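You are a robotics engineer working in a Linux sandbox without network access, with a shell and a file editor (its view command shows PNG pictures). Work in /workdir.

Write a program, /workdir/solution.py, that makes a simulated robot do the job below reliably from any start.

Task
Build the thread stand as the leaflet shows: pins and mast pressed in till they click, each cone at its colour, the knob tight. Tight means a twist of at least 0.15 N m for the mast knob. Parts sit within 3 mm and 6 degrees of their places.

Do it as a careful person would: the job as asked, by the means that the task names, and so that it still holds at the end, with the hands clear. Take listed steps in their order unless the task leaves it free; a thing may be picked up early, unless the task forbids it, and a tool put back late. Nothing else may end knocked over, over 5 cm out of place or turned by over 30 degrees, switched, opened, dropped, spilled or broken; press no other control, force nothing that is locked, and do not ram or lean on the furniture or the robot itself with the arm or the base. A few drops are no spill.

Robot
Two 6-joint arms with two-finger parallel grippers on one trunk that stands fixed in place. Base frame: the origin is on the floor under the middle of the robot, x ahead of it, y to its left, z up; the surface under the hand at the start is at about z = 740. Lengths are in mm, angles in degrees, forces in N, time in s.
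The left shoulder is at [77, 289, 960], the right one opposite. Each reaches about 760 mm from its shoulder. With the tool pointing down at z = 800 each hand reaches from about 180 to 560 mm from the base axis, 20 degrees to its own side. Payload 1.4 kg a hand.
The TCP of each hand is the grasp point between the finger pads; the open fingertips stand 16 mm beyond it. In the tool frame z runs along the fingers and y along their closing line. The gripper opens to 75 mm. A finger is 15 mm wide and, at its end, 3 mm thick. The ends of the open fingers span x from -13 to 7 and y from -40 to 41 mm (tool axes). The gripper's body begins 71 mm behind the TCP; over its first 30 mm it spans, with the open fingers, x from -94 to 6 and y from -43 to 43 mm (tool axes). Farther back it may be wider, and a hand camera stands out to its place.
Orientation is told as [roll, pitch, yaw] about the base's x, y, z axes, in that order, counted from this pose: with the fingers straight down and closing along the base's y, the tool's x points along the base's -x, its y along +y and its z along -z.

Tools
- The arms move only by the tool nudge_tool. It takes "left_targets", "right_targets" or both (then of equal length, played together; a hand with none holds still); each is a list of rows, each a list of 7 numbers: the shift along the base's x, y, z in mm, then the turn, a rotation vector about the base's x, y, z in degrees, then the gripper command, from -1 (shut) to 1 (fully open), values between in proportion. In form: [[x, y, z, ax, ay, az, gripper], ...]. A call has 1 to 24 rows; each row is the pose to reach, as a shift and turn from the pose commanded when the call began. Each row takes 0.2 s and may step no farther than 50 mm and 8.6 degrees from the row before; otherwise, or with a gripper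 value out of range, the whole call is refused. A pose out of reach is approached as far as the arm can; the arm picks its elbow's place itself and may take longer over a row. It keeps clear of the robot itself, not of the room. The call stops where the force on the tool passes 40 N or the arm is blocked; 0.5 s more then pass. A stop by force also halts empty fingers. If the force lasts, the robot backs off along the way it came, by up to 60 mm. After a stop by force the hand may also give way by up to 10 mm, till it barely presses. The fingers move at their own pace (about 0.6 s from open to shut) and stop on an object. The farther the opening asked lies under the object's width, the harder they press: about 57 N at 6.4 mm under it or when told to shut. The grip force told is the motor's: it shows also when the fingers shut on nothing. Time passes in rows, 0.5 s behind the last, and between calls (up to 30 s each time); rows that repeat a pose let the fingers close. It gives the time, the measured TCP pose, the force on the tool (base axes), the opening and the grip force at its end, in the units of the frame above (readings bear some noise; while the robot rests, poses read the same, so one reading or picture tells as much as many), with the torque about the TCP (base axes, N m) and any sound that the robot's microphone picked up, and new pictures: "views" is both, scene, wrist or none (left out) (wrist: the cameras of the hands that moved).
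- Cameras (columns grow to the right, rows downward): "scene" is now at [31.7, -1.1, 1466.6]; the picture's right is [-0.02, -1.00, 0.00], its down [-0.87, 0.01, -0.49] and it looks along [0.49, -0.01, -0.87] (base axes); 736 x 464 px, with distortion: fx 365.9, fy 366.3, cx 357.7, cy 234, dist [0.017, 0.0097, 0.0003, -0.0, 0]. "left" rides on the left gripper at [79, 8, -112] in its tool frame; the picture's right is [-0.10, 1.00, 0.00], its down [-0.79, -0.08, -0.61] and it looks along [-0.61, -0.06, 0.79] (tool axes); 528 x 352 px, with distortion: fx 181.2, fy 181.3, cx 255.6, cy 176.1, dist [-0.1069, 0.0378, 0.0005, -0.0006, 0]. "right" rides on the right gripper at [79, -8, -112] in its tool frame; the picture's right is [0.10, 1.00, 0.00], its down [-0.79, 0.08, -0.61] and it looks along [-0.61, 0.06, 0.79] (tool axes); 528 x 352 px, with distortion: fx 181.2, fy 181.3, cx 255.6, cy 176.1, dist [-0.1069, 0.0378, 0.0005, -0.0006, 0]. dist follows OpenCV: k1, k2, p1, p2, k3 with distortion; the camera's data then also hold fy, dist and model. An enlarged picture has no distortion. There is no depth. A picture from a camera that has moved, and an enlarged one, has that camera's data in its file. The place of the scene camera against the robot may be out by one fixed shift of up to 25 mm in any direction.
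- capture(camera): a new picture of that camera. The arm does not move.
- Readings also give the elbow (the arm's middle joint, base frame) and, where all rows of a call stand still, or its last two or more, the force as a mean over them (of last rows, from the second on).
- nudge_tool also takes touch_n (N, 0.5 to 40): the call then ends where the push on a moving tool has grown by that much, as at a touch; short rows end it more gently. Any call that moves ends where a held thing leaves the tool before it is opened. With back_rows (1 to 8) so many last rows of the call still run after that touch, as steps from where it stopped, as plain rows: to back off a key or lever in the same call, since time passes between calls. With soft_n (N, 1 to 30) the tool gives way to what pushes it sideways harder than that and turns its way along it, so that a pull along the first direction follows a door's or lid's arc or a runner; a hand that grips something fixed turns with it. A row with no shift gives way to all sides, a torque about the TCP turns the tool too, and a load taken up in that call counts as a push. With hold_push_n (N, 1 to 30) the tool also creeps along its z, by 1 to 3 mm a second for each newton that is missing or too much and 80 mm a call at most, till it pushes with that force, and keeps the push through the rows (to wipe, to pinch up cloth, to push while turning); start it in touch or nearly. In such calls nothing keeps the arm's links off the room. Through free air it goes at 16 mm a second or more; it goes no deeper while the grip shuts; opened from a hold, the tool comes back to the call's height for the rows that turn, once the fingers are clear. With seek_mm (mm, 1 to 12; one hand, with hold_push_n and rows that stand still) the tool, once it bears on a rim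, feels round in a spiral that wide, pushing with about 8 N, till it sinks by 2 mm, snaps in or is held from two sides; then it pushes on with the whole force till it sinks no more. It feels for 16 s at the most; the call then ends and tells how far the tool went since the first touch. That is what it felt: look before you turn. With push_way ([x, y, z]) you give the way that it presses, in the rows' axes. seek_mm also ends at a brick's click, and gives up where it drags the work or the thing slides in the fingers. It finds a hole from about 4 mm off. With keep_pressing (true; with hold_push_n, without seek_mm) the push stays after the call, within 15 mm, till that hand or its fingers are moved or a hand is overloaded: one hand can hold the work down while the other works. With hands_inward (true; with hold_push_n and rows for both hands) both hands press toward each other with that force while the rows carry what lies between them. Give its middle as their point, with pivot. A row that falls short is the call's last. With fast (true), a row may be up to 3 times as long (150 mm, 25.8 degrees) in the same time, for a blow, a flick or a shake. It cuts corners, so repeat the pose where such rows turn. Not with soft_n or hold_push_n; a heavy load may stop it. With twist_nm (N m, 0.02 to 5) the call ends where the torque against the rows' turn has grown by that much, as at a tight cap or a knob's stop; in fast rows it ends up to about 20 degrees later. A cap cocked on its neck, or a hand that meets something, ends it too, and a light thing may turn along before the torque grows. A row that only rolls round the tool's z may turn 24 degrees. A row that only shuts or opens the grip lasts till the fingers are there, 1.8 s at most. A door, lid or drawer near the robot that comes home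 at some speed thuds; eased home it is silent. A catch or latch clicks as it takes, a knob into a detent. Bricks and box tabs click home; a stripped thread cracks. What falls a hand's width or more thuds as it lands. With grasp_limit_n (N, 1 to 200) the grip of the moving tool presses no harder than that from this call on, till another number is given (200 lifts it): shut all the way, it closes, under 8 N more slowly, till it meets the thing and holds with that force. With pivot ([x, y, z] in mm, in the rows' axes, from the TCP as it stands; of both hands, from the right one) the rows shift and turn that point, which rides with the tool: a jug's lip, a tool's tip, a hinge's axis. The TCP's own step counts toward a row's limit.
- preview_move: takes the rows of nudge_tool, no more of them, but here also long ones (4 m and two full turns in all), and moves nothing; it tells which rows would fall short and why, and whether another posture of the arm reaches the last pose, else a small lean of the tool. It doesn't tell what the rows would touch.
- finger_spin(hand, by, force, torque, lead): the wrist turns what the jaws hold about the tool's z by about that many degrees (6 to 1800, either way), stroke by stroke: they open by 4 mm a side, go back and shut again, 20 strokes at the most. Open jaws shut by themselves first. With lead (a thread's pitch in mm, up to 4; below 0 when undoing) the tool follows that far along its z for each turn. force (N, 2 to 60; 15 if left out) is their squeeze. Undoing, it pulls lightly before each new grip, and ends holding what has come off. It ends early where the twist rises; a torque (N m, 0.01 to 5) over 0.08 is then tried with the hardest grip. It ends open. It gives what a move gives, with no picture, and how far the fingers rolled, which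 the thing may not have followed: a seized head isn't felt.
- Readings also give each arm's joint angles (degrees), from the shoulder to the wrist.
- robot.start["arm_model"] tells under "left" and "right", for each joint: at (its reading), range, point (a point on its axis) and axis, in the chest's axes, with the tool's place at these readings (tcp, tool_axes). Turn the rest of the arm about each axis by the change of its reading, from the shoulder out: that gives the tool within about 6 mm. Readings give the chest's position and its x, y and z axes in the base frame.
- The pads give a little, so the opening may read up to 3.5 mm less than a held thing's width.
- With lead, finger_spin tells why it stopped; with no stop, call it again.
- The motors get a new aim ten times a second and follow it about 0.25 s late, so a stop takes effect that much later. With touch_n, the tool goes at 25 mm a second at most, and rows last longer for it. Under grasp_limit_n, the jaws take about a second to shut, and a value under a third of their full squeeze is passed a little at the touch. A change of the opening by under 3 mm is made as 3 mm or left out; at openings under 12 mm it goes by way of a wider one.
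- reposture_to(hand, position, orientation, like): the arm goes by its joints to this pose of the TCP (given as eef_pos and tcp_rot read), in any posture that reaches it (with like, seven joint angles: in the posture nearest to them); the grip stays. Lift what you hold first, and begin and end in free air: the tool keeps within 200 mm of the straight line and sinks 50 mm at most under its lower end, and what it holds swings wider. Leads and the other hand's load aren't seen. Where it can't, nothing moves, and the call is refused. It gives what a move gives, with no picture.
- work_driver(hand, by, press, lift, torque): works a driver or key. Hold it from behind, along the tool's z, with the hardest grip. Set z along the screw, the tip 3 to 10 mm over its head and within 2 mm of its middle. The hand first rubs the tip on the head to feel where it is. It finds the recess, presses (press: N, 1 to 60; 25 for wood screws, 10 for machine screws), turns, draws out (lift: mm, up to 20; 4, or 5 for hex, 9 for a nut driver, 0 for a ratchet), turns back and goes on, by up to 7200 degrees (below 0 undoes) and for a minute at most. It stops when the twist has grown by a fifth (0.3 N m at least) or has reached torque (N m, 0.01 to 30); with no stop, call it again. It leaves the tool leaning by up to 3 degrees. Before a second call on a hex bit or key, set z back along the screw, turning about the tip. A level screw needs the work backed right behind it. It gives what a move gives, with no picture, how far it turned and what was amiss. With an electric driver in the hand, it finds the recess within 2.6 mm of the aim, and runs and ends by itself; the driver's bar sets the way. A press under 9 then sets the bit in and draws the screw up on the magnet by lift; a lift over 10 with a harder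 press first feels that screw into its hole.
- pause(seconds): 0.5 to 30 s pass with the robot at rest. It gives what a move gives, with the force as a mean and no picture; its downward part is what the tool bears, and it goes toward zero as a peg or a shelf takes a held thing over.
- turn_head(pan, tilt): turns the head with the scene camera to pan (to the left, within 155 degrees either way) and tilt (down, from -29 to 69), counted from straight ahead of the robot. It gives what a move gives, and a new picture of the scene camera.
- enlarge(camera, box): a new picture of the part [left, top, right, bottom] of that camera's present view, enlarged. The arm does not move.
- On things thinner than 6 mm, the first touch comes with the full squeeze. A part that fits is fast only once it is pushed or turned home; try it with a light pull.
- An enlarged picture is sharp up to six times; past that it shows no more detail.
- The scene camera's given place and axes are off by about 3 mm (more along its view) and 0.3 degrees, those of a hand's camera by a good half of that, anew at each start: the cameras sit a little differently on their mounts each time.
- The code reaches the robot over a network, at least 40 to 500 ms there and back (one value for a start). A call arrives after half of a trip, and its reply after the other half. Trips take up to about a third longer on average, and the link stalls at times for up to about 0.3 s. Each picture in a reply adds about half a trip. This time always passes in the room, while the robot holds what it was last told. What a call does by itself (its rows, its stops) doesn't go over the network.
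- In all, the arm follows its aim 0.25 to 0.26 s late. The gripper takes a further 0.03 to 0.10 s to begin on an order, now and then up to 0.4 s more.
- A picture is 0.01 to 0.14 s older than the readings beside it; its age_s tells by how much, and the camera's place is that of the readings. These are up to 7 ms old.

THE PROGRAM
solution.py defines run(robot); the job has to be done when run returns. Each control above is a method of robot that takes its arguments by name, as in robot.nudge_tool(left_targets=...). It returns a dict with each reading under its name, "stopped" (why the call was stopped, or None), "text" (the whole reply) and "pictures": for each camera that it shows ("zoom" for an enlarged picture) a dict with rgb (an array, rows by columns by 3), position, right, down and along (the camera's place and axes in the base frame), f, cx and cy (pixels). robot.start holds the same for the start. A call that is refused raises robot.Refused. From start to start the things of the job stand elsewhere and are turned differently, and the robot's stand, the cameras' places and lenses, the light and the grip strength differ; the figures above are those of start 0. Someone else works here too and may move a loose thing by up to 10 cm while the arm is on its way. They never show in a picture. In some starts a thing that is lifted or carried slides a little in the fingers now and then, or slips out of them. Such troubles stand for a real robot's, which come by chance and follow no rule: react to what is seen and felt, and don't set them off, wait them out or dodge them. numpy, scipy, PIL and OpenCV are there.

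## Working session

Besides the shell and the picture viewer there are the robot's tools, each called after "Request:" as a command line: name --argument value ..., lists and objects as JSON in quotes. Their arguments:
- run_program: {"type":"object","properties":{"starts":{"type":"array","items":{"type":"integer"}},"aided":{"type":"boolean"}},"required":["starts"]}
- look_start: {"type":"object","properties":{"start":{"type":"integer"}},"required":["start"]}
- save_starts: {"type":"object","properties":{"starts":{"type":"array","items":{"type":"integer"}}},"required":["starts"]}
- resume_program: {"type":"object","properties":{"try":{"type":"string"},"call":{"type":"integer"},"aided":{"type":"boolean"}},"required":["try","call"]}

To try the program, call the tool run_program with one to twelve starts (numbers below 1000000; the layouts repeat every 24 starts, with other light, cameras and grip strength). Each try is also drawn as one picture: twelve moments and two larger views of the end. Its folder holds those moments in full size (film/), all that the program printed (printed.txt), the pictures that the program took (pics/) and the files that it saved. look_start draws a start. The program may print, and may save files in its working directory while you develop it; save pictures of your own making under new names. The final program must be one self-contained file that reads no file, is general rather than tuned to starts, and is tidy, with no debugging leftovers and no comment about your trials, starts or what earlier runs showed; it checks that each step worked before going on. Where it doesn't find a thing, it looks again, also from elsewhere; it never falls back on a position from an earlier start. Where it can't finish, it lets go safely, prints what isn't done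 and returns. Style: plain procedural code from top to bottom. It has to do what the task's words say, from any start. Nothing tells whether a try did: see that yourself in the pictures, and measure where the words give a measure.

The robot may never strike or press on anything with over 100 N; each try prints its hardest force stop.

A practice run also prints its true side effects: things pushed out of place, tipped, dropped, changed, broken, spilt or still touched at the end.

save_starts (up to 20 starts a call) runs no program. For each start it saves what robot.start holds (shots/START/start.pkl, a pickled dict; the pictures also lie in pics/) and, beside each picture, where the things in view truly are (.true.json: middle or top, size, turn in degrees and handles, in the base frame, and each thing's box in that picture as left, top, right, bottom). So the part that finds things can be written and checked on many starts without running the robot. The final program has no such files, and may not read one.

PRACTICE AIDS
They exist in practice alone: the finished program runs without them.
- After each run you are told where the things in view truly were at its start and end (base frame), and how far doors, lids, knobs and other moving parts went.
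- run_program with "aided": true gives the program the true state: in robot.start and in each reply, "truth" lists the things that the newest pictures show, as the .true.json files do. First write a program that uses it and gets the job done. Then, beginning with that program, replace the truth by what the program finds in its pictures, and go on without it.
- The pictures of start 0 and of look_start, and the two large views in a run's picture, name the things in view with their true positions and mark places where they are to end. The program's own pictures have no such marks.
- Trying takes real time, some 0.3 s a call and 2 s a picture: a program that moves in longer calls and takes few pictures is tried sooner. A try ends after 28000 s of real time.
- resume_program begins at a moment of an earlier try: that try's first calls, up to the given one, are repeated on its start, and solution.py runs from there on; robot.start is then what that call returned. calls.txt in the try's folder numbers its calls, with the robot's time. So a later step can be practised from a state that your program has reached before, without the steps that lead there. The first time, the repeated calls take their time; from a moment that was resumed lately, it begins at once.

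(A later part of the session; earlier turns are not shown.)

Request:
run_program --starts '[170,171,172,173,174,175,176,177,178,179]'

```text
start 170: the program ran to its end; ended at 1618 s after 902 calls; force stops 0; side effects: none; picture: runs/037_start170/film.png
truly, at the start (base frame, mm): felt disc middle [430.0, 335.0, 761.0], turned -90.0 degrees; cone holder middle [303.0, -101.0, 766.0], turned 72.0 degrees; yellow overlock cone middle [547.0, 345.0, 793.0], turned 107.0 degrees; felt disc middle [430.0, 250.0, 761.0], turned -90.0 degrees; cone holder middle [281.0, -167.0, 755.0], turned -118.0 degrees; green overlock cone middle [687.0, 298.0, 782.0], turned -157.0 degrees; felt disc middle [345.0, 335.0, 761.0], turned -90.0 degrees; cone holder middle [429.0, -350.0, 766.0], turned 169.0 degrees; red overlock cone middle [515.0, 250.0, 793.0], turned -90.0 degrees; felt disc middle [345.0, 250.0, 761.0], turned -90.0 degrees; cone holder middle [305.0, -233.0, 766.0], turned 69.0 degrees; blue overlock cone middle [577.0, 269.0, 793.0], turned 86.0 degrees; thread guide bar middle [370.0, 20.0, 763.0], turned -90.0 degrees; spool pin middle [595.0, -203.0, 792.0], turned -90.0 degrees; spool pin middle [595.0, -248.0, 792.0], turned -90.0 degrees; spool pin middle [595.0, -293.0, 792.0], turned -90.0 degrees
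truly, at the end (base frame, mm): felt disc middle [541.0, 62.0, 771.0], turned -150.0 degrees; cone holder middle [540.0, 133.0, 789.0], turned 132.0 degrees; yellow overlock cone middle [541.0, 134.0, 816.0], turned 82.0 degrees; felt disc middle [540.0, -41.0, 771.0], turned -120.0 degrees; cone holder middle [540.0, -111.0, 789.0], turned 157.0 degrees; green overlock cone middle [539.0, 62.0, 816.0], turned -142.0 degrees; felt disc middle [541.0, 132.0, 771.0], turned -164.0 degrees; cone holder middle [540.0, 62.0, 789.0], turned -177.0 degrees; red overlock cone middle [542.0, -40.0, 816.0], turned -120.0 degrees; felt disc middle [541.0, -111.0, 771.0], turned -135.0 degrees; cone holder middle [541.0, -41.0, 789.0], turned 144.0 degrees; blue overlock cone middle [539.0, -110.0, 816.0], turned 26.0 degrees; thread guide bar middle [540.0, 11.0, 921.0], turned -87.0 degrees; spool pin middle [540.0, -112.0, 799.0], turned -75.0 degrees; guide mast middle [540.0, 10.0, 846.0], turned -91.0 degrees; mast knob middle [540.0, 10.0, 935.0], turned 44.0 degrees
The thread stand is built.

start 171: the program ran to its end; ended at 1336 s after 870 calls; force stops 0; side effects: none; picture: runs/037_start171/film.png
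truly, at the start (base frame, mm): felt disc middle [380.0, 185.0, 761.0], turned -90.0 degrees; cone holder middle [393.0, -115.0, 766.0], turned -88.0 degrees; yellow overlock cone middle [499.0, 223.0, 793.0], turned 18.0 degrees; felt disc middle [380.0, 100.0, 761.0], turned -90.0 degrees; cone holder middle [408.0, -415.0, 766.0], turned 42.0 degrees; green overlock cone middle [649.0, 192.0, 782.0], turned 159.0 degrees; felt disc middle [295.0, 185.0, 761.0], turned -90.0 degrees; cone holder middle [248.0, -485.0, 766.0], turned -117.0 degrees; red overlock cone middle [472.0, 72.0, 793.0], turned 94.0 degrees; felt disc middle [295.0, 100.0, 761.0], turned -90.0 degrees; cone holder middle [282.0, -185.0, 766.0], turned -65.0 degrees; blue overlock cone middle [542.0, 125.0, 793.0], turned -104.0 degrees; thread guide bar middle [320.0, -130.0, 763.0], turned -90.0 degrees; spool pin middle [545.0, -353.0, 792.0], turned -90.0 degrees; spool pin middle [545.0, -398.0, 792.0], turned -90.0 degrees; spool pin middle [545.0, -443.0, 792.0], turned -90.0 degrees
truly, at the end (base frame, mm): felt disc middle [491.0, -88.0, 771.0], turned -120.0 degrees; cone holder middle [490.0, -89.0, 789.0], turned -88.0 degrees; yellow overlock cone middle [490.0, -17.0, 816.0], turned -12.0 degrees; felt disc middle [490.0, -262.0, 771.0], turned -75.0 degrees; cone holder middle [491.0, -18.0, 789.0], turned 86.0 degrees; green overlock cone middle [490.0, -88.0, 816.0], turned 143.0 degrees; felt disc middle [491.0, -18.0, 771.0], turned -75.0 degrees; cone holder middle [490.0, -193.0, 789.0], turned 18.0 degrees; red overlock cone middle [489.0, -194.0, 816.0], turned 62.0 degrees; felt disc middle [490.0, -193.0, 771.0], turned -106.0 degrees; cone holder middle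 [490.0, -262.0, 789.0], turned -66.0 degrees; blue overlock cone middle [490.0, -262.0, 816.0], turned -119.0 degrees; thread guide bar middle [490.0, -140.0, 921.0], turned -90.0 degrees; spool pin middle [490.0, -18.0, 798.0], turned -46.0 degrees; spool pin middle [490.0, -88.0, 798.0], turned -45.0 degrees; guide mast middle [490.0, -140.0, 846.0], turned -90.0 degrees
Trying again: the hand met something on its way down to the cone.
The thread stand is built.

start 172: the program ran to its end; ended at 1144 s after 788 calls; force stops 0; side effects: none; picture: runs/037_start172/film.png
truly, at the start (base frame, mm): felt disc middle [430.0, 285.0, 761.0], turned -90.0 degrees; cone holder middle [283.0, -449.0, 751.0], turned 164.0 degrees; yellow overlock cone middle [530.0, 321.0, 793.0], turned -180.0 degrees; felt disc middle [430.0, 200.0, 761.0], turned -90.0 degrees; cone holder middle [309.0, -122.0, 766.0], turned -63.0 degrees; green overlock cone middle [595.0, 311.0, 793.0], turned -102.0 degrees; felt disc middle [345.0, 285.0, 761.0], turned -90.0 degrees; cone holder middle [348.0, -240.0, 766.0], turned -120.0 degrees; red overlock cone middle [521.0, 168.0, 793.0], turned 81.0 degrees; felt disc middle [345.0, 200.0, 761.0], turned -90.0 degrees; cone holder middle [409.0, -385.0, 766.0], turned -139.0 degrees; blue overlock cone middle [721.0, 234.0, 758.0], turned 100.0 degrees; thread guide bar middle [370.0, -30.0, 763.0], turned -90.0 degrees; spool pin middle [595.0, -253.0, 792.0], turned -90.0 degrees; spool pin middle [595.0, -298.0, 792.0], turned -90.0 degrees; spool pin middle [595.0, -343.0, 792.0], turned -90.0 degrees
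truly, at the end (base frame, mm): felt disc middle [541.0, 11.0, 771.0], turned -89.0 degrees; cone holder middle [540.0, -163.0, 789.0], turned -143.0 degrees; yellow overlock cone middle [540.0, 82.0, 816.0], turned 135.0 degrees; felt disc middle [541.0, -92.0, 771.0], turned -104.0 degrees; cone holder middle [540.0, 82.0, 789.0], turned -13.0 degrees; green overlock cone middle [541.0, 13.0, 816.0], turned -132.0 degrees; felt disc middle [540.0, 82.0, 771.0], turned -118.0 degrees; cone holder middle [541.0, 12.0, 789.0], turned -129.0 degrees; red overlock cone middle [541.0, -91.0, 816.0], turned 42.0 degrees; felt disc middle [540.0, -162.0, 771.0], turned -135.0 degrees; cone holder middle [540.0, -91.0, 789.0], turned -16.0 degrees; blue overlock cone middle [542.0, -163.0, 816.0], turned 37.0 degrees; thread guide bar middle [540.0, -40.0, 921.0], turned -90.0 degrees; spool pin middle [540.0, -162.0, 798.0], turned -75.0 degrees; guide mast middle [540.0, -40.0, 846.0], turned -90.0 degrees; mast knob middle [598.0, -45.0, 762.0], turned 156.0 degrees
Stopped: a knob is out of reach. Not done: knob, last check.

start 173: the program ran to its end; ended at 1944 s after 989 calls; force stops 0; side effects: none; picture: runs/037_start173/film.png
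truly, at the start (base frame, mm): felt disc middle [430.0, 335.0, 761.0], turned -90.0 degrees; cone holder middle [446.0, -124.0, 766.0], turned -104.0 degrees; yellow overlock cone middle [515.0, 335.0, 793.0], turned -90.0 degrees; felt disc middle [430.0, 250.0, 761.0], turned -90.0 degrees; cone holder middle [486.0, -318.0, 766.0], turned -41.0 degrees; green overlock cone middle [691.0, 303.0, 782.0], turned 107.0 degrees; felt disc middle [345.0, 335.0, 761.0], turned -90.0 degrees; cone holder middle [455.0, 50.0, 766.0], turned 136.0 degrees; red overlock cone middle [528.0, 225.0, 793.0], turned 76.0 degrees; felt disc middle [345.0, 250.0, 761.0], turned -90.0 degrees; cone holder middle [310.0, -332.0, 766.0], turned -157.0 degrees; blue overlock cone middle [612.0, 236.0, 793.0], turned 136.0 degrees; thread guide bar middle [370.0, 20.0, 763.0], turned -90.0 degrees; spool pin middle [595.0, -203.0, 792.0], turned -90.0 degrees; spool pin middle [595.0, -248.0, 792.0], turned -90.0 degrees; spool pin middle [595.0, -293.0, 792.0], turned -90.0 degrees
truly, at the end (base frame, mm): felt disc middle [541.0, -42.0, 771.0], turned -135.0 degrees; cone holder middle [540.0, 62.0, 789.0], turned -74.0 degrees; yellow overlock cone middle [541.0, 133.0, 816.0], turned -135.0 degrees; felt disc middle [541.0, 63.0, 771.0], turned -153.0 degrees; cone holder middle [540.0, -41.0, 789.0], turned -41.0 degrees; green overlock cone middle [539.0, 62.0, 816.0], turned 61.0 degrees; felt disc middle [541.0, 132.0, 771.0], turned -165.0 degrees; cone holder middle [541.0, 132.0, 789.0], turned 142.0 degrees; red overlock cone middle [539.0, -41.0, 816.0], turned 31.0 degrees; felt disc middle [541.0, -112.0, 771.0], turned -135.0 degrees; cone holder middle [541.0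, -112.0, 789.0], turned -180.0 degrees; blue overlock cone middle [540.0, -111.0, 816.0], turned 91.0 degrees; thread guide bar middle [540.0, 10.0, 921.0], turned -90.0 degrees; spool pin middle [540.0, 62.0, 798.0], turned -59.0 degrees; guide mast middle [540.0, 10.0, 846.0], turned -91.0 degrees; mast knob middle [540.0, 10.0, 935.0], turned 174.0 degrees
The thread stand is built.

start 174: the program ran to its end; ended at 1323 s after 894 calls; force stops 0; side effects: none; picture: runs/037_start174/film.png
truly, at the start (base frame, mm): felt disc middle [380.0, 185.0, 761.0], turned -90.0 degrees; cone holder middle [404.0, -169.0, 766.0], turned 131.0 degrees; yellow overlock cone middle [465.0, 185.0, 793.0], turned -90.0 degrees; felt disc middle [380.0, 100.0, 761.0], turned -90.0 degrees; cone holder middle [299.0, -299.0, 766.0], turned 35.0 degrees; green overlock cone middle [570.0, 208.0, 793.0], turned -90.0 degrees; felt disc middle [295.0, 185.0, 761.0], turned -90.0 degrees; cone holder middle [403.0, -410.0, 766.0], turned -136.0 degrees; red overlock cone middle [465.0, 100.0, 793.0], turned -90.0 degrees; felt disc middle [295.0, 100.0, 761.0], turned -90.0 degrees; cone holder middle [220.0, -149.0, 751.0], turned -99.0 degrees; blue overlock cone middle [550.0, 100.0, 793.0], turned -90.0 degrees; thread guide bar middle [320.0, -130.0, 763.0], turned -90.0 degrees; spool pin middle [545.0, -353.0, 792.0], turned -90.0 degrees; spool pin middle [545.0, -398.0, 792.0], turned -90.0 degrees; spool pin middle [545.0, -443.0, 792.0], turned -90.0 degrees
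truly, at the end (base frame, mm): felt disc middle [491.0, -18.0, 771.0], turned -117.0 degrees; cone holder middle [490.0, -88.0, 789.0], turned 150.0 degrees; yellow overlock cone middle [490.0, -16.0, 816.0], turned -119.0 degrees; felt disc middle [490.0, -261.0, 771.0], turned -74.0 degrees; cone holder middle [490.0, -192.0, 789.0], turned -8.0 degrees; green overlock cone middle [491.0, -86.0, 816.0], turned -120.0 degrees; felt disc middle [490.0, -87.0, 771.0], turned -120.0 degrees; cone holder middle [490.0, -18.0, 789.0], turned -86.0 degrees; red overlock cone middle [489.0, -192.0, 816.0], turned -76.0 degrees; felt disc middle [490.0, -191.0, 771.0], turned -104.0 degrees; cone holder middle [490.0, -262.0, 789.0], turned -171.0 degrees; blue overlock cone middle [490.0, -262.0, 816.0], turned -119.0 degrees; thread guide bar middle [490.0, -140.0, 921.0], turned 89.0 degrees; spool pin middle [490.0, -18.0, 798.0], turned -45.0 degrees; guide mast middle [490.0, -140.0, 846.0], turned -91.0 degrees; mast knob middle [490.0, -140.0, 935.0], turned -75.0 degrees
The thread stand is built.

start 175: the program ran to its end; ended at 1957 s after 1087 calls; force stops 0; side effects: none; picture: runs/037_start175/film.png
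truly, at the start (base frame, mm): felt disc middle [480.0, 285.0, 761.0], turned -90.0 degrees; cone holder middle [566.0, -452.0, 751.0], turned 159.0 degrees; yellow overlock cone middle [576.0, 307.0, 793.0], turned 28.0 degrees; felt disc middle [480.0, 200.0, 761.0], turned -90.0 degrees; cone holder middle [359.0, -183.0, 766.0], turned 118.0 degrees; green overlock cone middle [674.0, 306.0, 793.0], turned 58.0 degrees; felt disc middle [395.0, 285.0, 761.0], turned -90.0 degrees; cone holder middle [465.0, -5.0, 766.0], turned -71.0 degrees; red overlock cone middle [556.0, 219.0, 793.0], turned -91.0 degrees; felt disc middle [395.0, 200.0, 761.0], turned -90.0 degrees; cone holder middle [327.0, -251.0, 755.0], turned 26.0 degrees; blue overlock cone middle [666.0, 203.0, 793.0], turned 10.0 degrees; thread guide bar middle [420.0, -30.0, 763.0], turned -90.0 degrees; spool pin middle [645.0, -253.0, 792.0], turned -90.0 degrees; spool pin middle [645.0, -298.0, 792.0], turned -90.0 degrees; spool pin middle [645.0, -343.0, 792.0], turned -90.0 degrees
truly, at the end (base frame, mm): felt disc middle [591.0, 11.0, 771.0], turned -91.0 degrees; yellow overlock cone middle [590.0, 84.0, 816.0], turned -17.0 degrees; felt disc middle [591.0, -93.0, 771.0], turned -118.0 degrees; cone holder middle [590.0, 12.0, 789.0], turned -177.0 degrees; green overlock cone middle [592.0, 12.0, 816.0], turned 43.0 degrees; felt disc middle [590.0, 82.0, 771.0], turned -115.0 degrees; cone holder middle [590.0, 82.0, 789.0], turned -101.0 degrees; red overlock cone middle [590.0, -90.0, 816.0], turned -121.0 degrees; felt disc middle [591.0, -162.0, 771.0], turned -119.0 degrees; cone holder middle [590.0, -91.0, 789.0], turned -3.0 degrees; blue overlock cone middle [589.0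, -161.0, 816.0], turned 10.0 degrees; thread guide bar middle [590.0, -40.0, 921.0], turned -90.0 degrees; spool pin middle [590.0, 12.0, 798.0], turned -60.0 degrees; spool pin middle [590.0, 82.0, 798.0], turned -44.0 degrees; guide mast middle [590.0, -40.0, 846.0], turned -90.0 degrees; mast knob middle [590.0, -40.0, 935.0], turned -54.0 degrees
The thread stand is built.

start 176: the program ran to its end; ended at 1260 s after 777 calls; force stops 0; side effects: none; picture: runs/037_start176/film.png
truly, at the start (base frame, mm): felt disc middle [430.0, 235.0, 761.0], turned -90.0 degrees; cone holder middle [441.0, -107.0, 766.0], turned -94.0 degrees; yellow overlock cone middle [515.0, 235.0, 793.0], turned -90.0 degrees; felt disc middle [430.0, 150.0, 761.0], turned -90.0 degrees; cone holder middle [305.0, -122.0, 766.0], turned -55.0 degrees; green overlock cone middle [600.0, 235.0, 793.0], turned -90.0 degrees; felt disc middle [345.0, 235.0, 761.0], turned -90.0 degrees; cone holder middle [269.0, -377.0, 751.0], turned -88.0 degrees; red overlock cone middle [515.0, 150.0, 793.0], turned -90.0 degrees; felt disc middle [345.0, 150.0, 761.0], turned -90.0 degrees; cone holder middle [364.0, -283.0, 766.0], turned -30.0 degrees; blue overlock cone middle [615.0, 157.0, 793.0], turned 20.0 degrees; thread guide bar middle [370.0, -80.0, 763.0], turned -90.0 degrees; spool pin middle [595.0, -303.0, 792.0], turned -90.0 degrees; spool pin middle [595.0, -348.0, 792.0], turned -90.0 degrees; spool pin middle [595.0, -393.0, 792.0], turned -90.0 degrees
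truly, at the end (base frame, mm): felt disc middle [540.0, 32.0, 771.0], turned -105.0 degrees; cone holder middle [540.0, 33.0, 789.0], turned -64.0 degrees; yellow overlock cone middle [540.0, 34.0, 816.0], turned -119.0 degrees; felt disc middle [540.0, -142.0, 771.0], turned -166.0 degrees; cone holder middle [541.0, -38.0, 789.0], turned -80.0 degrees; green overlock cone middle [541.0, -37.0, 816.0], turned -119.0 degrees; felt disc middle [540.0, -38.0, 771.0], turned -120.0 degrees; cone holder middle [541.0, -212.0, 789.0], turned 82.0 degrees; red overlock cone middle [539.0, -143.0, 816.0], turned -120.0 degrees; felt disc middle [540.0, -212.0, 771.0], turned -105.0 degrees; cone holder middle [540.0, -142.0, 789.0], turned 74.0 degrees; blue overlock cone middle [540.0, -211.0, 816.0], turned 19.0 degrees; thread guide bar middle [540.0, -90.0, 921.0], turned 90.0 degrees; spool pin middle [540.0, -38.0, 798.0], turned -60.0 degrees; guide mast middle [540.0, -90.0, 846.0], turned -91.0 degrees; mast knob middle [657.0, -162.0, 752.0], turned 135.0 degrees
Trying again: the holder is not where it was.
Stopped: a knob is out of reach. Not done: knob, last check.

start 177: the program ran to its end; ended at 1567 s after 970 calls; force stops 0; side effects: none; picture: runs/037_start177/film.png
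truly, at the start (base frame, mm): felt disc middle [380.0, 185.0, 761.0], turned -90.0 degrees; cone holder middle [253.0, -381.0, 766.0], turned -80.0 degrees; yellow overlock cone middle [491.0, 215.0, 793.0], turned -172.0 degrees; felt disc middle [380.0, 100.0, 761.0], turned -90.0 degrees; cone holder middle [216.0, -315.0, 751.0], turned -87.0 degrees; green overlock cone middle [624.0, 153.0, 782.0], turned 51.0 degrees; felt disc middle [295.0, 185.0, 761.0], turned -90.0 degrees; cone holder middle [316.0, -307.0, 766.0], turned 47.0 degrees; red overlock cone middle [465.0, 100.0, 793.0], turned -90.0 degrees; felt disc middle [295.0, 100.0, 761.0], turned -90.0 degrees; cone holder middle [280.0, -134.0, 766.0], turned -75.0 degrees; blue overlock cone middle [538.0, 121.0, 793.0], turned 37.0 degrees; thread guide bar middle [320.0, -130.0, 763.0], turned -90.0 degrees; spool pin middle [545.0, -353.0, 792.0], turned -90.0 degrees; spool pin middle [545.0, -398.0, 792.0], turned -90.0 degrees; spool pin middle [545.0, -443.0, 792.0], turned -90.0 degrees
truly, at the end (base frame, mm): felt disc middle [490.0, -88.0, 771.0], turned -119.0 degrees; cone holder middle [490.0, -87.0, 789.0], turned -124.0 degrees; yellow overlock cone middle [490.0, -17.0, 816.0], turned 159.0 degrees; felt disc middle [490.0, -261.0, 771.0], turned -75.0 degrees; cone holder middle [490.0, -262.0, 789.0], turned 142.0 degrees; green overlock cone middle [490.0, -86.0, 816.0], turned 7.0 degrees; felt disc middle [490.0, -18.0, 771.0], turned -59.0 degrees; cone holder middle [490.0, -18.0, 789.0], turned 21.0 degrees; red overlock cone middle [490.0, -193.0, 816.0], turned -120.0 degrees; felt disc middle [489.0, -192.0, 771.0], turned -104.0 degrees; cone holder middle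 [490.0, -192.0, 789.0], turned 15.0 degrees; blue overlock cone middle [490.0, -262.0, 816.0], turned 21.0 degrees; thread guide bar middle [490.0, -140.0, 921.0], turned -91.0 degrees; spool pin middle [490.0, -18.0, 798.0], turned -45.0 degrees; guide mast middle [490.0, -140.0, 846.0], turned -91.0 degrees; mast knob middle [490.0, -140.0, 935.0], turned 76.0 degrees
Trying again: the hand met something on its way down to the cone.
The thread stand is built.

start 178: the program ran to its end; ended at 1290 s after 778 calls; force stops 0; side effects: none; picture: runs/037_start178/film.png
truly, at the start (base frame, mm): felt disc middle [380.0, 435.0, 761.0], turned -90.0 degrees; cone holder middle [599.0, -279.0, 755.0], turned -76.0 degrees; yellow overlock cone middle [465.0, 435.0, 793.0], turned -90.0 degrees; felt disc middle [380.0, 350.0, 761.0], turned -90.0 degrees; cone holder middle [338.0, -114.0, 766.0], turned -132.0 degrees; green overlock cone middle [533.0, 451.0, 793.0], turned 5.0 degrees; felt disc middle [295.0, 435.0, 761.0], turned -90.0 degrees; cone holder middle [354.0, 215.0, 766.0], turned 90.0 degrees; red overlock cone middle [465.0, 350.0, 793.0], turned -90.0 degrees; felt disc middle [295.0, 350.0, 761.0], turned -90.0 degrees; cone holder middle [415.0, -166.0, 766.0], turned 1.0 degrees; blue overlock cone middle [535.0, 313.0, 793.0], turned 106.0 degrees; thread guide bar middle [320.0, 120.0, 763.0], turned -90.0 degrees; spool pin middle [545.0, -103.0, 792.0], turned -90.0 degrees; spool pin middle [545.0, -148.0, 792.0], turned -90.0 degrees; spool pin middle [545.0, -193.0, 792.0], turned -90.0 degrees
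truly, at the end (base frame, mm): felt disc middle [491.0, -12.0, 771.0], turned -151.0 degrees; yellow overlock cone middle [489.0, 233.0, 816.0], turned -150.0 degrees; felt disc middle [490.0, 58.0, 771.0], turned -151.0 degrees; cone holder middle [491.0, -12.0, 789.0], turned -126.0 degrees; green overlock cone middle [488.0, 162.0, 816.0], turned -25.0 degrees; felt disc middle [490.0, 162.0, 771.0], turned 166.0 degrees; cone holder middle [489.0, 232.0, 789.0], turned 75.0 degrees; red overlock cone middle [490.0, 58.0, 816.0], turned -151.0 degrees; felt disc middle [489.0, 232.0, 771.0], turned 151.0 degrees; cone holder middle [489.0, 162.0, 789.0], turned 47.0 degrees; blue overlock cone middle [490.0, -11.0, 816.0], turned 62.0 degrees; thread guide bar middle [490.0, 110.0, 921.0], turned -90.0 degrees; spool pin middle [489.0, 232.0, 799.0], turned -61.0 degrees; guide mast middle [489.0, 110.0, 846.0], turned -90.0 degrees; mast knob middle [489.0, 110.0, 941.0], turned 96.0 degrees; yellow t-shirt middle [517.0, -496.0, 766.0], its own corners (two of the hem, then the upper outer ends) [[535.0, -504.0, 741.0], [501.0, -446.0, 741.0], [479.0, -409.0, 745.0], [583.0, -569.0, 741.0]], the middle of its top edge [517.0, -381.0, 741.0], 24% lying open
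Stopped: a knob is not to be found. Not done: knob, last check.

start 179: the program ran to its end; ended at 1341 s after 879 calls; force stops 0; side effects: stand cone2 on the floor; picture: runs/037_start179/film.png
truly, at the start (base frame, mm): felt disc middle [380.0, 235.0, 761.0], turned -90.0 degrees; cone holder middle [275.0, -123.0, 766.0], turned 78.0 degrees; yellow overlock cone middle [458.0, 277.0, 793.0], turned -141.0 degrees; felt disc middle [380.0, 150.0, 761.0], turned -90.0 degrees; cone holder middle [256.0, -456.0, 766.0], turned -61.0 degrees; green overlock cone middle [555.0, 278.0, 793.0], turned 144.0 degrees; felt disc middle [295.0, 235.0, 761.0], turned -90.0 degrees; cone holder middle [323.0, -362.0, 766.0], turned 160.0 degrees; red overlock cone middle [470.0, 178.0, 793.0], turned 149.0 degrees; felt disc middle [295.0, 150.0, 761.0], turned -90.0 degrees; cone holder middle [407.0, -462.0, 766.0], turned 17.0 degrees; blue overlock cone middle [554.0, 114.0, 793.0], turned 98.0 degrees; thread guide bar middle [320.0, -80.0, 763.0], turned -90.0 degrees; spool pin middle [545.0, -303.0, 792.0], turned -90.0 degrees; spool pin middle [545.0, -348.0, 792.0], turned -90.0 degrees; spool pin middle [545.0, -393.0, 792.0], turned -90.0 degrees
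truly, at the end (base frame, mm): felt disc middle [490.0, -37.0, 771.0], turned -150.0 degrees; cone holder middle [491.0, -38.0, 789.0], turned 51.0 degrees; yellow overlock cone middle [490.0, 33.0, 816.0], turned 174.0 degrees; felt disc middle [491.0, -212.0, 771.0], turned -105.0 degrees; cone holder middle [577.0, -118.0, 762.0], turned -139.0 degrees; green overlock cone middle [491.0, -37.0, 816.0], turned 114.0 degrees; felt disc middle [491.0, 32.0, 771.0], turned -76.0 degrees; cone holder middle [490.0, -212.0, 789.0], turned 9.0 degrees; felt disc middle [489.0, -141.0, 771.0], turned -103.0 degrees; cone holder middle [491.0, 32.0, 789.0], turned 78.0 degrees; blue overlock cone middle [490.0, -213.0, 816.0], turned 74.0 degrees; thread guide bar middle [490.0, -90.0, 921.0], turned -90.0 degrees; spool pin middle [490.0, 32.0, 799.0], turned -45.0 degrees; spool pin middle [490.0, -142.0, 798.0], turned -61.0 degrees; guide mast middle [490.0, -90.0, 846.0], turned -90.0 degrees; mast knob middle [490.0, -90.0, 935.0], turned 178.0 degrees
Trying again: the holder is not where it was.
Trying again: the right hand was stopped on its way: stopped in row 12 (right hand): the held thing left the tool; the commanded pose is now the measured one.
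Stopped: the red cone is no longer in its place. Not done: last check.
```

```bash
cd /workdir && for s in 172 176 178 179; do echo == $s; cat runs/037_start$s/printed.txt; ls runs/037_start$s runs/037_start$s/pics | tail -8; tail -5 runs/037_start$s/calls.txt | cut -c1-250; done; cat dev/src/88_knob*
```

```text
== 172
Stopped: a knob is out of reach. Not done: knob, last check.
840_zoom.json
840_zoom.png
841_zoom.json
841_zoom.png
842_zoom.json
842_zoom.png
844_zoom.json
844_zoom.png
784 1130.3 s enlarge
785 1130.5 s enlarge
786 1134.6 s enlarge
787 1144.0 s nudge_tool
788 1144.1 s enlarge
== 176
Trying again: the holder is not where it was.
Stopped: a knob is out of reach. Not done: knob, last check.
831_zoom.json
831_zoom.png
832_zoom.json
832_zoom.png
833_zoom.json
833_zoom.png
835_zoom.json
835_zoom.png
773 1250.4 s enlarge
774 1250.7 s enlarge
775 1251.8 s enlarge
776 1259.6 s nudge_tool
777 1259.8 s enlarge
== 178
Stopped: a knob is not to be found. Not done: knob, last check.
829_zoom.json
829_zoom.png
832_zoom.json
832_zoom.png
833_zoom.json
833_zoom.png
835_zoom.json
835_zoom.png
774 1286.5 s nudge_tool
775 1286.7 s enlarge
776 1287.0 s enlarge
777 1289.9 s nudge_tool
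778 1290.2 s enlarge
== 179
Trying again: the holder is not where it was.
Trying again: the right hand was stopped on its way: stopped in row 12 (right hand): the held thing left the tool; the commanded pose is now the measured one.
Stopped: the red cone is no longer in its place. Not done: last check.
934_zoom.json
934_zoom.png
935_zoom.json
935_zoom.png
936_zoom.json
936_zoom.png
937_zoom.json
937_zoom.png
875 1339.9 s enlarge
876 1340.1 s enlarge
877 1340.3 s enlarge
878 1340.5 s enlarge
879 1340.6 s enlarge


# ---------------------------------------------------------------- the guide bar and the knob

KNOB_SEAT, KNOB_THREAD, KNOB_WIDTH = 156.3, 5.5, 25.
KNOB_CLEAR = 45.  # the opening at which the fingers pass round the knob
TIGHT = .3  # N m, twice what is asked


def part(kind):
    return next(thing for thing in S['parts'] if thing['kind'] == kind)


def bar_seat():
    return on_base(0, 0, KNOB_SEAT - height_of('bar'))


def bar_turn():
    """How far the head camera sees the guide bar turned from its place, as the play on the mast allows."""
    bar = part('bar')
    view = close_up('scene', hull_of(bar), 30)
    share = fit_on_mast(view)
    yaw = wrapped(heading(bar['pose'][1][:, 0]) - heading(S['base'][1][:, 0]), 180)
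    note('say', 'bar turn', yaw, share, bar['pose'][0] - bar_seat()[0])  #DEV
    note('view', 'bar', view, [bar])  #DEV
    if share < FAIR:
        raise Trouble('the guide bar is not in its place')
    return yaw


def straighten_bar(limit):
    """If the guide bar is turned by more than a limit, pushes its nearer end in line."""
    yaw = bar_turn()
    if abs(yaw) < limit:
        return
    spot, ahead = on_base(-9, 110 * np.sign(yaw), KNOB_SEAT - 5)[0], S['base'][1][:, 0]
    ways = []
    for hand, swerve, tilt in itertools.product(HANDS, range(-40, 41, 10), (30, 40, 50)):
        axes = leaning(heading(ahead) + swerve, tilt)
        poses = [(spot - axes @ [-9, 0, 16] - back * ahead + up * UP, axes) for back, up in ((30, 35), (30, 0), (0, 0))]
        ways.append((min(reach_margin(hand, stacked(poses)).min(), 25) - abs(swerve) / 4 - tilt / 5, hand, poses))
    _, hand, (above, behind, pushed) = max(ways, key=lambda way: way[0])
    S[hand]['grip'] = grip_for(2)
    travel(hand, above)
    locate(hand)
    settle(hand, behind, 1.5)
    locate(hand)
    move(hand, pushed, shift=3., rest=2)
    note('state', hand, 'pushed the bar', pushed)  #DEV
    move(hand, behind, above, shift=10.)
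    park(hand)
    bar_turn()  #DEV


def longest_stroke():
    """The hand that can best turn the seated knob, and the tool's poses along a clockwise stroke.

    A tilted hand has the lowest corner of its pads at the foot of the knob's rim, so that they bear on all of it.
    """
    turns = np.array([about_z(yaw) for yaw in range(360, -360, -6)])
    seats = (np.tile(on_base(0, 0, KNOB_SEAT)[0], (len(turns), 1)), turns)
    best = (-np.inf, None, None)
    for hand, tilt in itertools.product(HANDS, range(0, 46, 5)):
        axes = leaning(0, tilt)
        poses = compose(seats, ([-7 * np.cos(np.radians(2 * tilt)), 0, 6.5] - axes @ [5, 0, 16], axes))
        free = np.minimum(reach_margin(hand, poses), reach_margin(hand, raised(poses, 30))) > 10
        if free.any():
            points, radii = arm_points(hand, (poses[0][free], poses[1][free]), np.full(free.sum(), KNOB_CLEAR))
            free[free] = gaps(points, radii, S['fixed'], 20.) > 15
        first, last = max(np.flatnonzero(np.diff(np.r_[0, free, 0])).reshape(-1, 2), key=np.ptp, default=(0, 0))
        spare = max(0, last - first - 26) // 2
        first, last = first + spare, last - spare
        if 6 * (last - first) - tilt > best[0] and last - first > 4:
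            best = (6 * (last - first) - tilt, hand, [(poses[0][k], poses[1][k]) for k in range(first, last)])
    if best[1] is None:
        raise Trouble('no hand can turn the knob')
    return best[1:]


def nearest_of(hand, stroke):
    return int(np.argmin([length(difference(tool(hand), pose)[3:]) for pose in stroke]))


def go_over_knob(hand, stroke, height):
    """Brings the open hand over the knob, and learns its errors at both ends of a stroke."""
    S[hand]['grip'] = grip_for(KNOB_CLEAR)
    for end in (stroke[-1], stroke[0]):
        travel(hand, raised(end, height + 28))
        locate(hand)


def leave_knob(hand):
    set_opening(hand, KNOB_CLEAR, grasp_limit_n=200)
    lift(hand, 30, 10.)
    park(hand)


def grip_knob(hand, stroke, force):
    """Goes back over the knob to the start of a stroke and shuts the fingers; returns whether they hold the knob."""
    for _ in range(2):
        set_opening(hand, KNOB_CLEAR)
        move(hand, *[raised(pose, 18) for pose in stroke[nearest_of(hand, stroke)::-1]], shift=12., rest=2)
        locate(hand)
        settle(hand, raised(stroke[0], 15), 2.)
        left, touched = lower(hand, stroke[0])
        if left < 5:
            settle(hand, raised(stroke[0], left + 1.5) if touched else stroke[0], 1.2)
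            set_opening(hand, 0, grasp_limit_n=force)
            note('state', hand, 'shut', stroke[0])  #DEV
            if abs(opening(hand) - KNOB_WIDTH) < 4:
                return True
    return False


def twist(hand):
    return S['reading'][hand + '_ft_torque'][2]


def tighten(hand, stroke, friction):
    """Grips the knob anew and turns it on in small steps; returns whether it came tight within that stroke."""
    for pose in rows_to(stroke[0], stroke[-1], angle=3.1) if grip_knob(hand, stroke, 45) else ():
        drive(hand, [joints_for(hand, pose)[0]])
        note('state', hand, f'tighten {friction}', pose)  #DEV
        if twist(hand) - friction > TIGHT or abs(opening(hand) - KNOB_WIDTH) > 4:
            return abs(opening(hand) - KNOB_WIDTH) <= 4
    return False


def screw(height):
    """Screws the knob down from a height, stroke by stroke; returns whether it came tight in two grips running.

    The poses of a stroke lie 6 degrees apart, and the thread's pitch is 1 mm.
    """
    hand, seated = longest_stroke()
    go_over_knob(hand, seated, height)
    frictions, tight = [], False
    for _ in range(int(60 * (height + 2) / (len(seated) - 1)) + 4):
        stroke = [raised(pose, max(height, 0) - k / 40) for k, pose in enumerate(seated)]
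        if not grip_knob(hand, stroke, 30):
            break
        stopped = move(hand, *stroke[1:], twist_nm=.2)
        height -= nearest_of(hand, stroke) / 60
        note('state', hand, f'stroke {height:.1f}', stroke[nearest_of(hand, stroke)])  #DEV
        friction = max(np.median(frictions or [.1]), 0)
        if stopped or height < -1.2 or (height < 1 and twist(hand) - friction > .15):
            tight = tighten(hand, stroke[:6], friction) and tighten(hand, stroke[:5], friction)
        elif height > 1:
            frictions.append(twist(hand))
        if tight:
            break
    leave_knob(hand)
    return tight


def slacken():
    """Undoes the seated knob by part of a turn, which frees the guide bar."""
    hand, seated = longest_stroke()
    stroke = seated[:13][::-1]
    go_over_knob(hand, stroke, 0.)
    if grip_knob(hand, stroke, 60):
        move(hand, *stroke[1:])
        note('state', hand, 'slackened', stroke[-1])  #DEV
    leave_knob(hand)


def knob_height():
    """How far above its seat the head camera sees the knob; None if it is not on the mast."""
    knob, view = part('knob'), close_up('scene', on_base(0, 0, KNOB_SEAT + 12)[0], 50)
    best = (.62, None)
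    for height in (0, 2, 4, 6):
        knob['pose'] = on_base(0, 0, KNOB_SEAT + height)
        score, _ = score_fit(view, knob, (.3, 1, 2, .3, .3, .1), 2.5)
        if score > best[0]:
            best = (score, knob['pose'][0][2] - DECK - KNOB_SEAT)
    note('say', 'knob height', *best)  #DEV
    knob['pose'] = None if best[1] is None else on_base(0, 0, KNOB_SEAT + best[1])
    return best[1]
```

```bash
cd /workdir/dev && wc -l src/* && cat src/90_job*
```

```text
   101 src/05_dev.py
   112 src/10_head.py
   208 src/20_arms.py
   159 src/30_cameras.py
   250 src/40_shapes.py
   195 src/50_base.py
   445 src/60_parts.py
   185 src/70_plan.py
   467 src/80_handling.py
   145 src/85_survey.py
   177 src/88_knob.py
   168 src/90_job.py
  2612 total


# ---------------------------------------------------------------- the job

def is_known(thing):
    """Whether a thing is surely found; after a fruitless hunt a fair find has to do."""
    return thing['pose'] is not None and (thing['score'] > SURE or thing['home'] or thing['hunts'] > 0)


def is_astray(thing):
    """Whether a thing is not seen since it left the hand, or is seen just where the hand's camera has missed it."""
    if not is_known(thing):
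        return thing['handled']
    return thing['missed_at'] is not None and length(middle_of(thing) - thing['missed_at']) < 12


def is_at(thing, goal):
    """Whether a thing is at a goal: pins and mast count only once they have clicked.

    Only a cone has so much play on its pin that it can sit badly; it is set down anew unless it is well centred.
    """
    if not is_known(thing) or not is_upright(thing) or (thing['kind'] in STEEL and not thing['home']):
        return False
    miss = thing['pose'][0] - goal[0]
    limit = {'cone': 2.3 + .15 * thing['placings'], 'bar': 3.5, 'knob': 3.5}.get(thing['kind'], 8)
    return length(miss[:2]) < limit and abs(miss[2]) < 7


def choose(parts, goals):
    """The cheapest next move; strays on the base go first, and goals that are listed first are preferred."""
    strays = [thing for thing in parts if ground(middle_of(thing)) == DECK]
    best, limit = None, np.inf
    for group in (strays, parts):
        for rank, (colour, goal) in enumerate(goals):
            for thing in sorted(group, key=lambda thing: not is_upright(thing)):
                if thing.get('colour') == colour and (colour or rank == 0 or best is None):
                    step = plan(thing, goal, limit - 1.5 * rank)
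                    if step is not None:
                        best, limit = step, step['cost'] + 1.5 * rank
        if best is not None:
            break
    return best


def assemble(kind, goals):
    """Brings parts of a kind to their goals, each of which is a colour (or None) and a pose."""
    for thing in S['parts']:
        if thing['kind'] == kind and thing['done']:
            thing.update(done=False, exact=False, seen=None)
    for _ in range(5 * len(goals) + 8):
        survey(kind)
        parts = [thing for thing in S['parts'] if thing['kind'] == kind]
        for thing, (colour, goal) in itertools.product(parts, goals):
            if not thing['done'] and thing.get('colour') == colour and is_at(thing, goal):
                note('say', 'DONE', tint_of(thing), thing['pose'][0] - goal[0])  #DEV
                thing.update(done=True, pose=goal)
                goals = [entry for entry in goals if entry[1] is not goal]
        if not goals:
            return
        parts = [thing for thing in parts if not thing['done']]
        astray = [thing for thing in parts if is_astray(thing) and not thing['hunts']]
        step = None if astray else choose([thing for thing in parts if is_known(thing)], goals)
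        if step is None:
            thing = min(astray or parts, key=lambda thing: (is_known(thing), thing['hunts']))
            thing['hunts'] += 1
            if thing['hunts'] > 2:
                raise Trouble(f'a {kind} is out of reach' if is_known(thing) else f'a {kind} is not to be found')
            note('say', 'HUNT', tint_of(thing))  #DEV
            hunt(thing)
            continue
        note('plan', step)  #DEV
        try:
            take(step)
            put(step)
        except (Trouble, S['robot'].Refused) as trouble:
            note('say', 'TROUBLE', trouble)  #DEV
            print(f'Trying again: {trouble}.')
            recover(step)
        step['thing'].update(exact=False, seen=None, hunts=0)
    raise Trouble(f'a {kind} is not in its place')


def begin(robot):
    S.clear()
    S.update(robot=robot, reading=robot.start, fixed=[], parts=[], grey={}, heard='', vacant=1.)
    S['robot'] = Spy(robot)  #DEV
    start_arms()
    body = [dict(kind='chest', pose=((shoulder('left') + shoulder('right')) / 2 - [32, 0, 180], EYE3))]
    body += [dict(kind='shoulder', pose=(shoulder(hand) - 100 * UP, EYE3)) for hand in HANDS]
    S['fixed'] += body
    for hand in HANDS:
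        place, axes = tool(hand)
        move(hand, (np.r_[place[0] - 20, place[1], 1005], axes))
        park(hand)
    find_base()
    S['fixed'] += [dict(kind=kind) for kind in FIXTURES]
    S['parts'] = [dict(kind='cone', colour=colour) for colour in COLOURS]
    S['parts'] += [dict(kind=kind) for kind in ['knob', 'bar'] + ['disc'] * 4 + ['mast'] + ['pin'] * 4 + ['holder'] * 4]
    for number, thing in enumerate(S['fixed'][-3:] + S['parts']):
        thing.update(number=number, pose=None, first=None, exact=False, seen=None, score=0., last_seen=None,
                     missed_at=None, handled=False, home=False, done=False, failures=[], hunts=0, placings=0)
    survey(None)
    for thing, (kind, prop, y) in itertools.product(S['parts'], PROPS):
        if thing['kind'] == kind and thing['pose'] is not None:
            S['fixed'].append(dict(kind=prop, pose=compose(thing['pose'], ((0, y, -PEDESTAL), EYE3))))
    for hand in HANDS:
        calibrate(hand)
    for piece in body:
        piece['pose'] = shifted(piece['pose'], np.mean([S[hand]['errors'][6:9] for hand in HANDS], 0))


def fasten_knob():
    """Sets the knob on the mast and screws it tight over a guide bar that is in line."""
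    height = None
    for _ in range(5):
        if height is None:
            assemble('knob', [(None, on_base(0, 0, KNOB_SEAT + KNOB_THREAD))])
            height = KNOB_THREAD
        straighten_bar(2.5)
        tight = screw(height)
        height = knob_height()
        if height is not None and height < 2:
            if abs(bar_turn()) > 4.5:
                slacken()
            elif tight:
                return
    raise Trouble('the knob does not come tight over a straight guide bar')


def check_cones():
    """Looks once more at the cones, which cover the other parts."""
    for thing in S['parts']:
        if thing['kind'] == 'cone':
            place = thing['pose'][0]
            inspect(thing)
            if not is_known(thing) or not is_upright(thing) or length(thing['pose'][0] - place) > 3:
                raise Trouble(f'the {thing["colour"]} cone is no longer in its place')


def run(robot):
    left = ['pins', 'felt discs', 'holders', 'cones', 'mast', 'guide bar', 'knob', 'last check']
    try:
        begin(robot)
        holes = [on_base(0, y) for y in PIN_HOLES]
        felts = [raised(hole, height_of('disc')) for hole in holes]
        cones = list(zip(S['labels'], felts))[::-1]
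        for kind, goals in (('pin', [(None, raised(hole, -SOCKET)) for hole in holes]),
                            ('disc', [(None, hole) for hole in holes[::-1]]),
                            ('holder', [(None, felt) for felt in felts]),
                            ('cone', cones),
                            ('mast', [(None, on_base(0, 0, -SOCKET))]),
                            ('bar', [(None, bar_seat())])):
            if kind in ('mast', 'bar'):
                assemble('cone', cones)  # A cone that has moved can be set right only before the bar is on.
            assemble(kind, goals)
            left.pop(0)
        fasten_knob()
        left.pop(0)
        check_cones()
        print('The thread stand is built.')
    except (Trouble, robot.Refused) as trouble:
        for hand in HANDS:
            with contextlib.suppress(Trouble, robot.Refused):
                if S[hand]['holds'] is not None:
                    let_go(hand)
                park(hand)
        print(f'Stopped: {trouble}. Not done: {", ".join(left)}.')
        note('say', 'STOPPED', trouble, left)  #DEV
```

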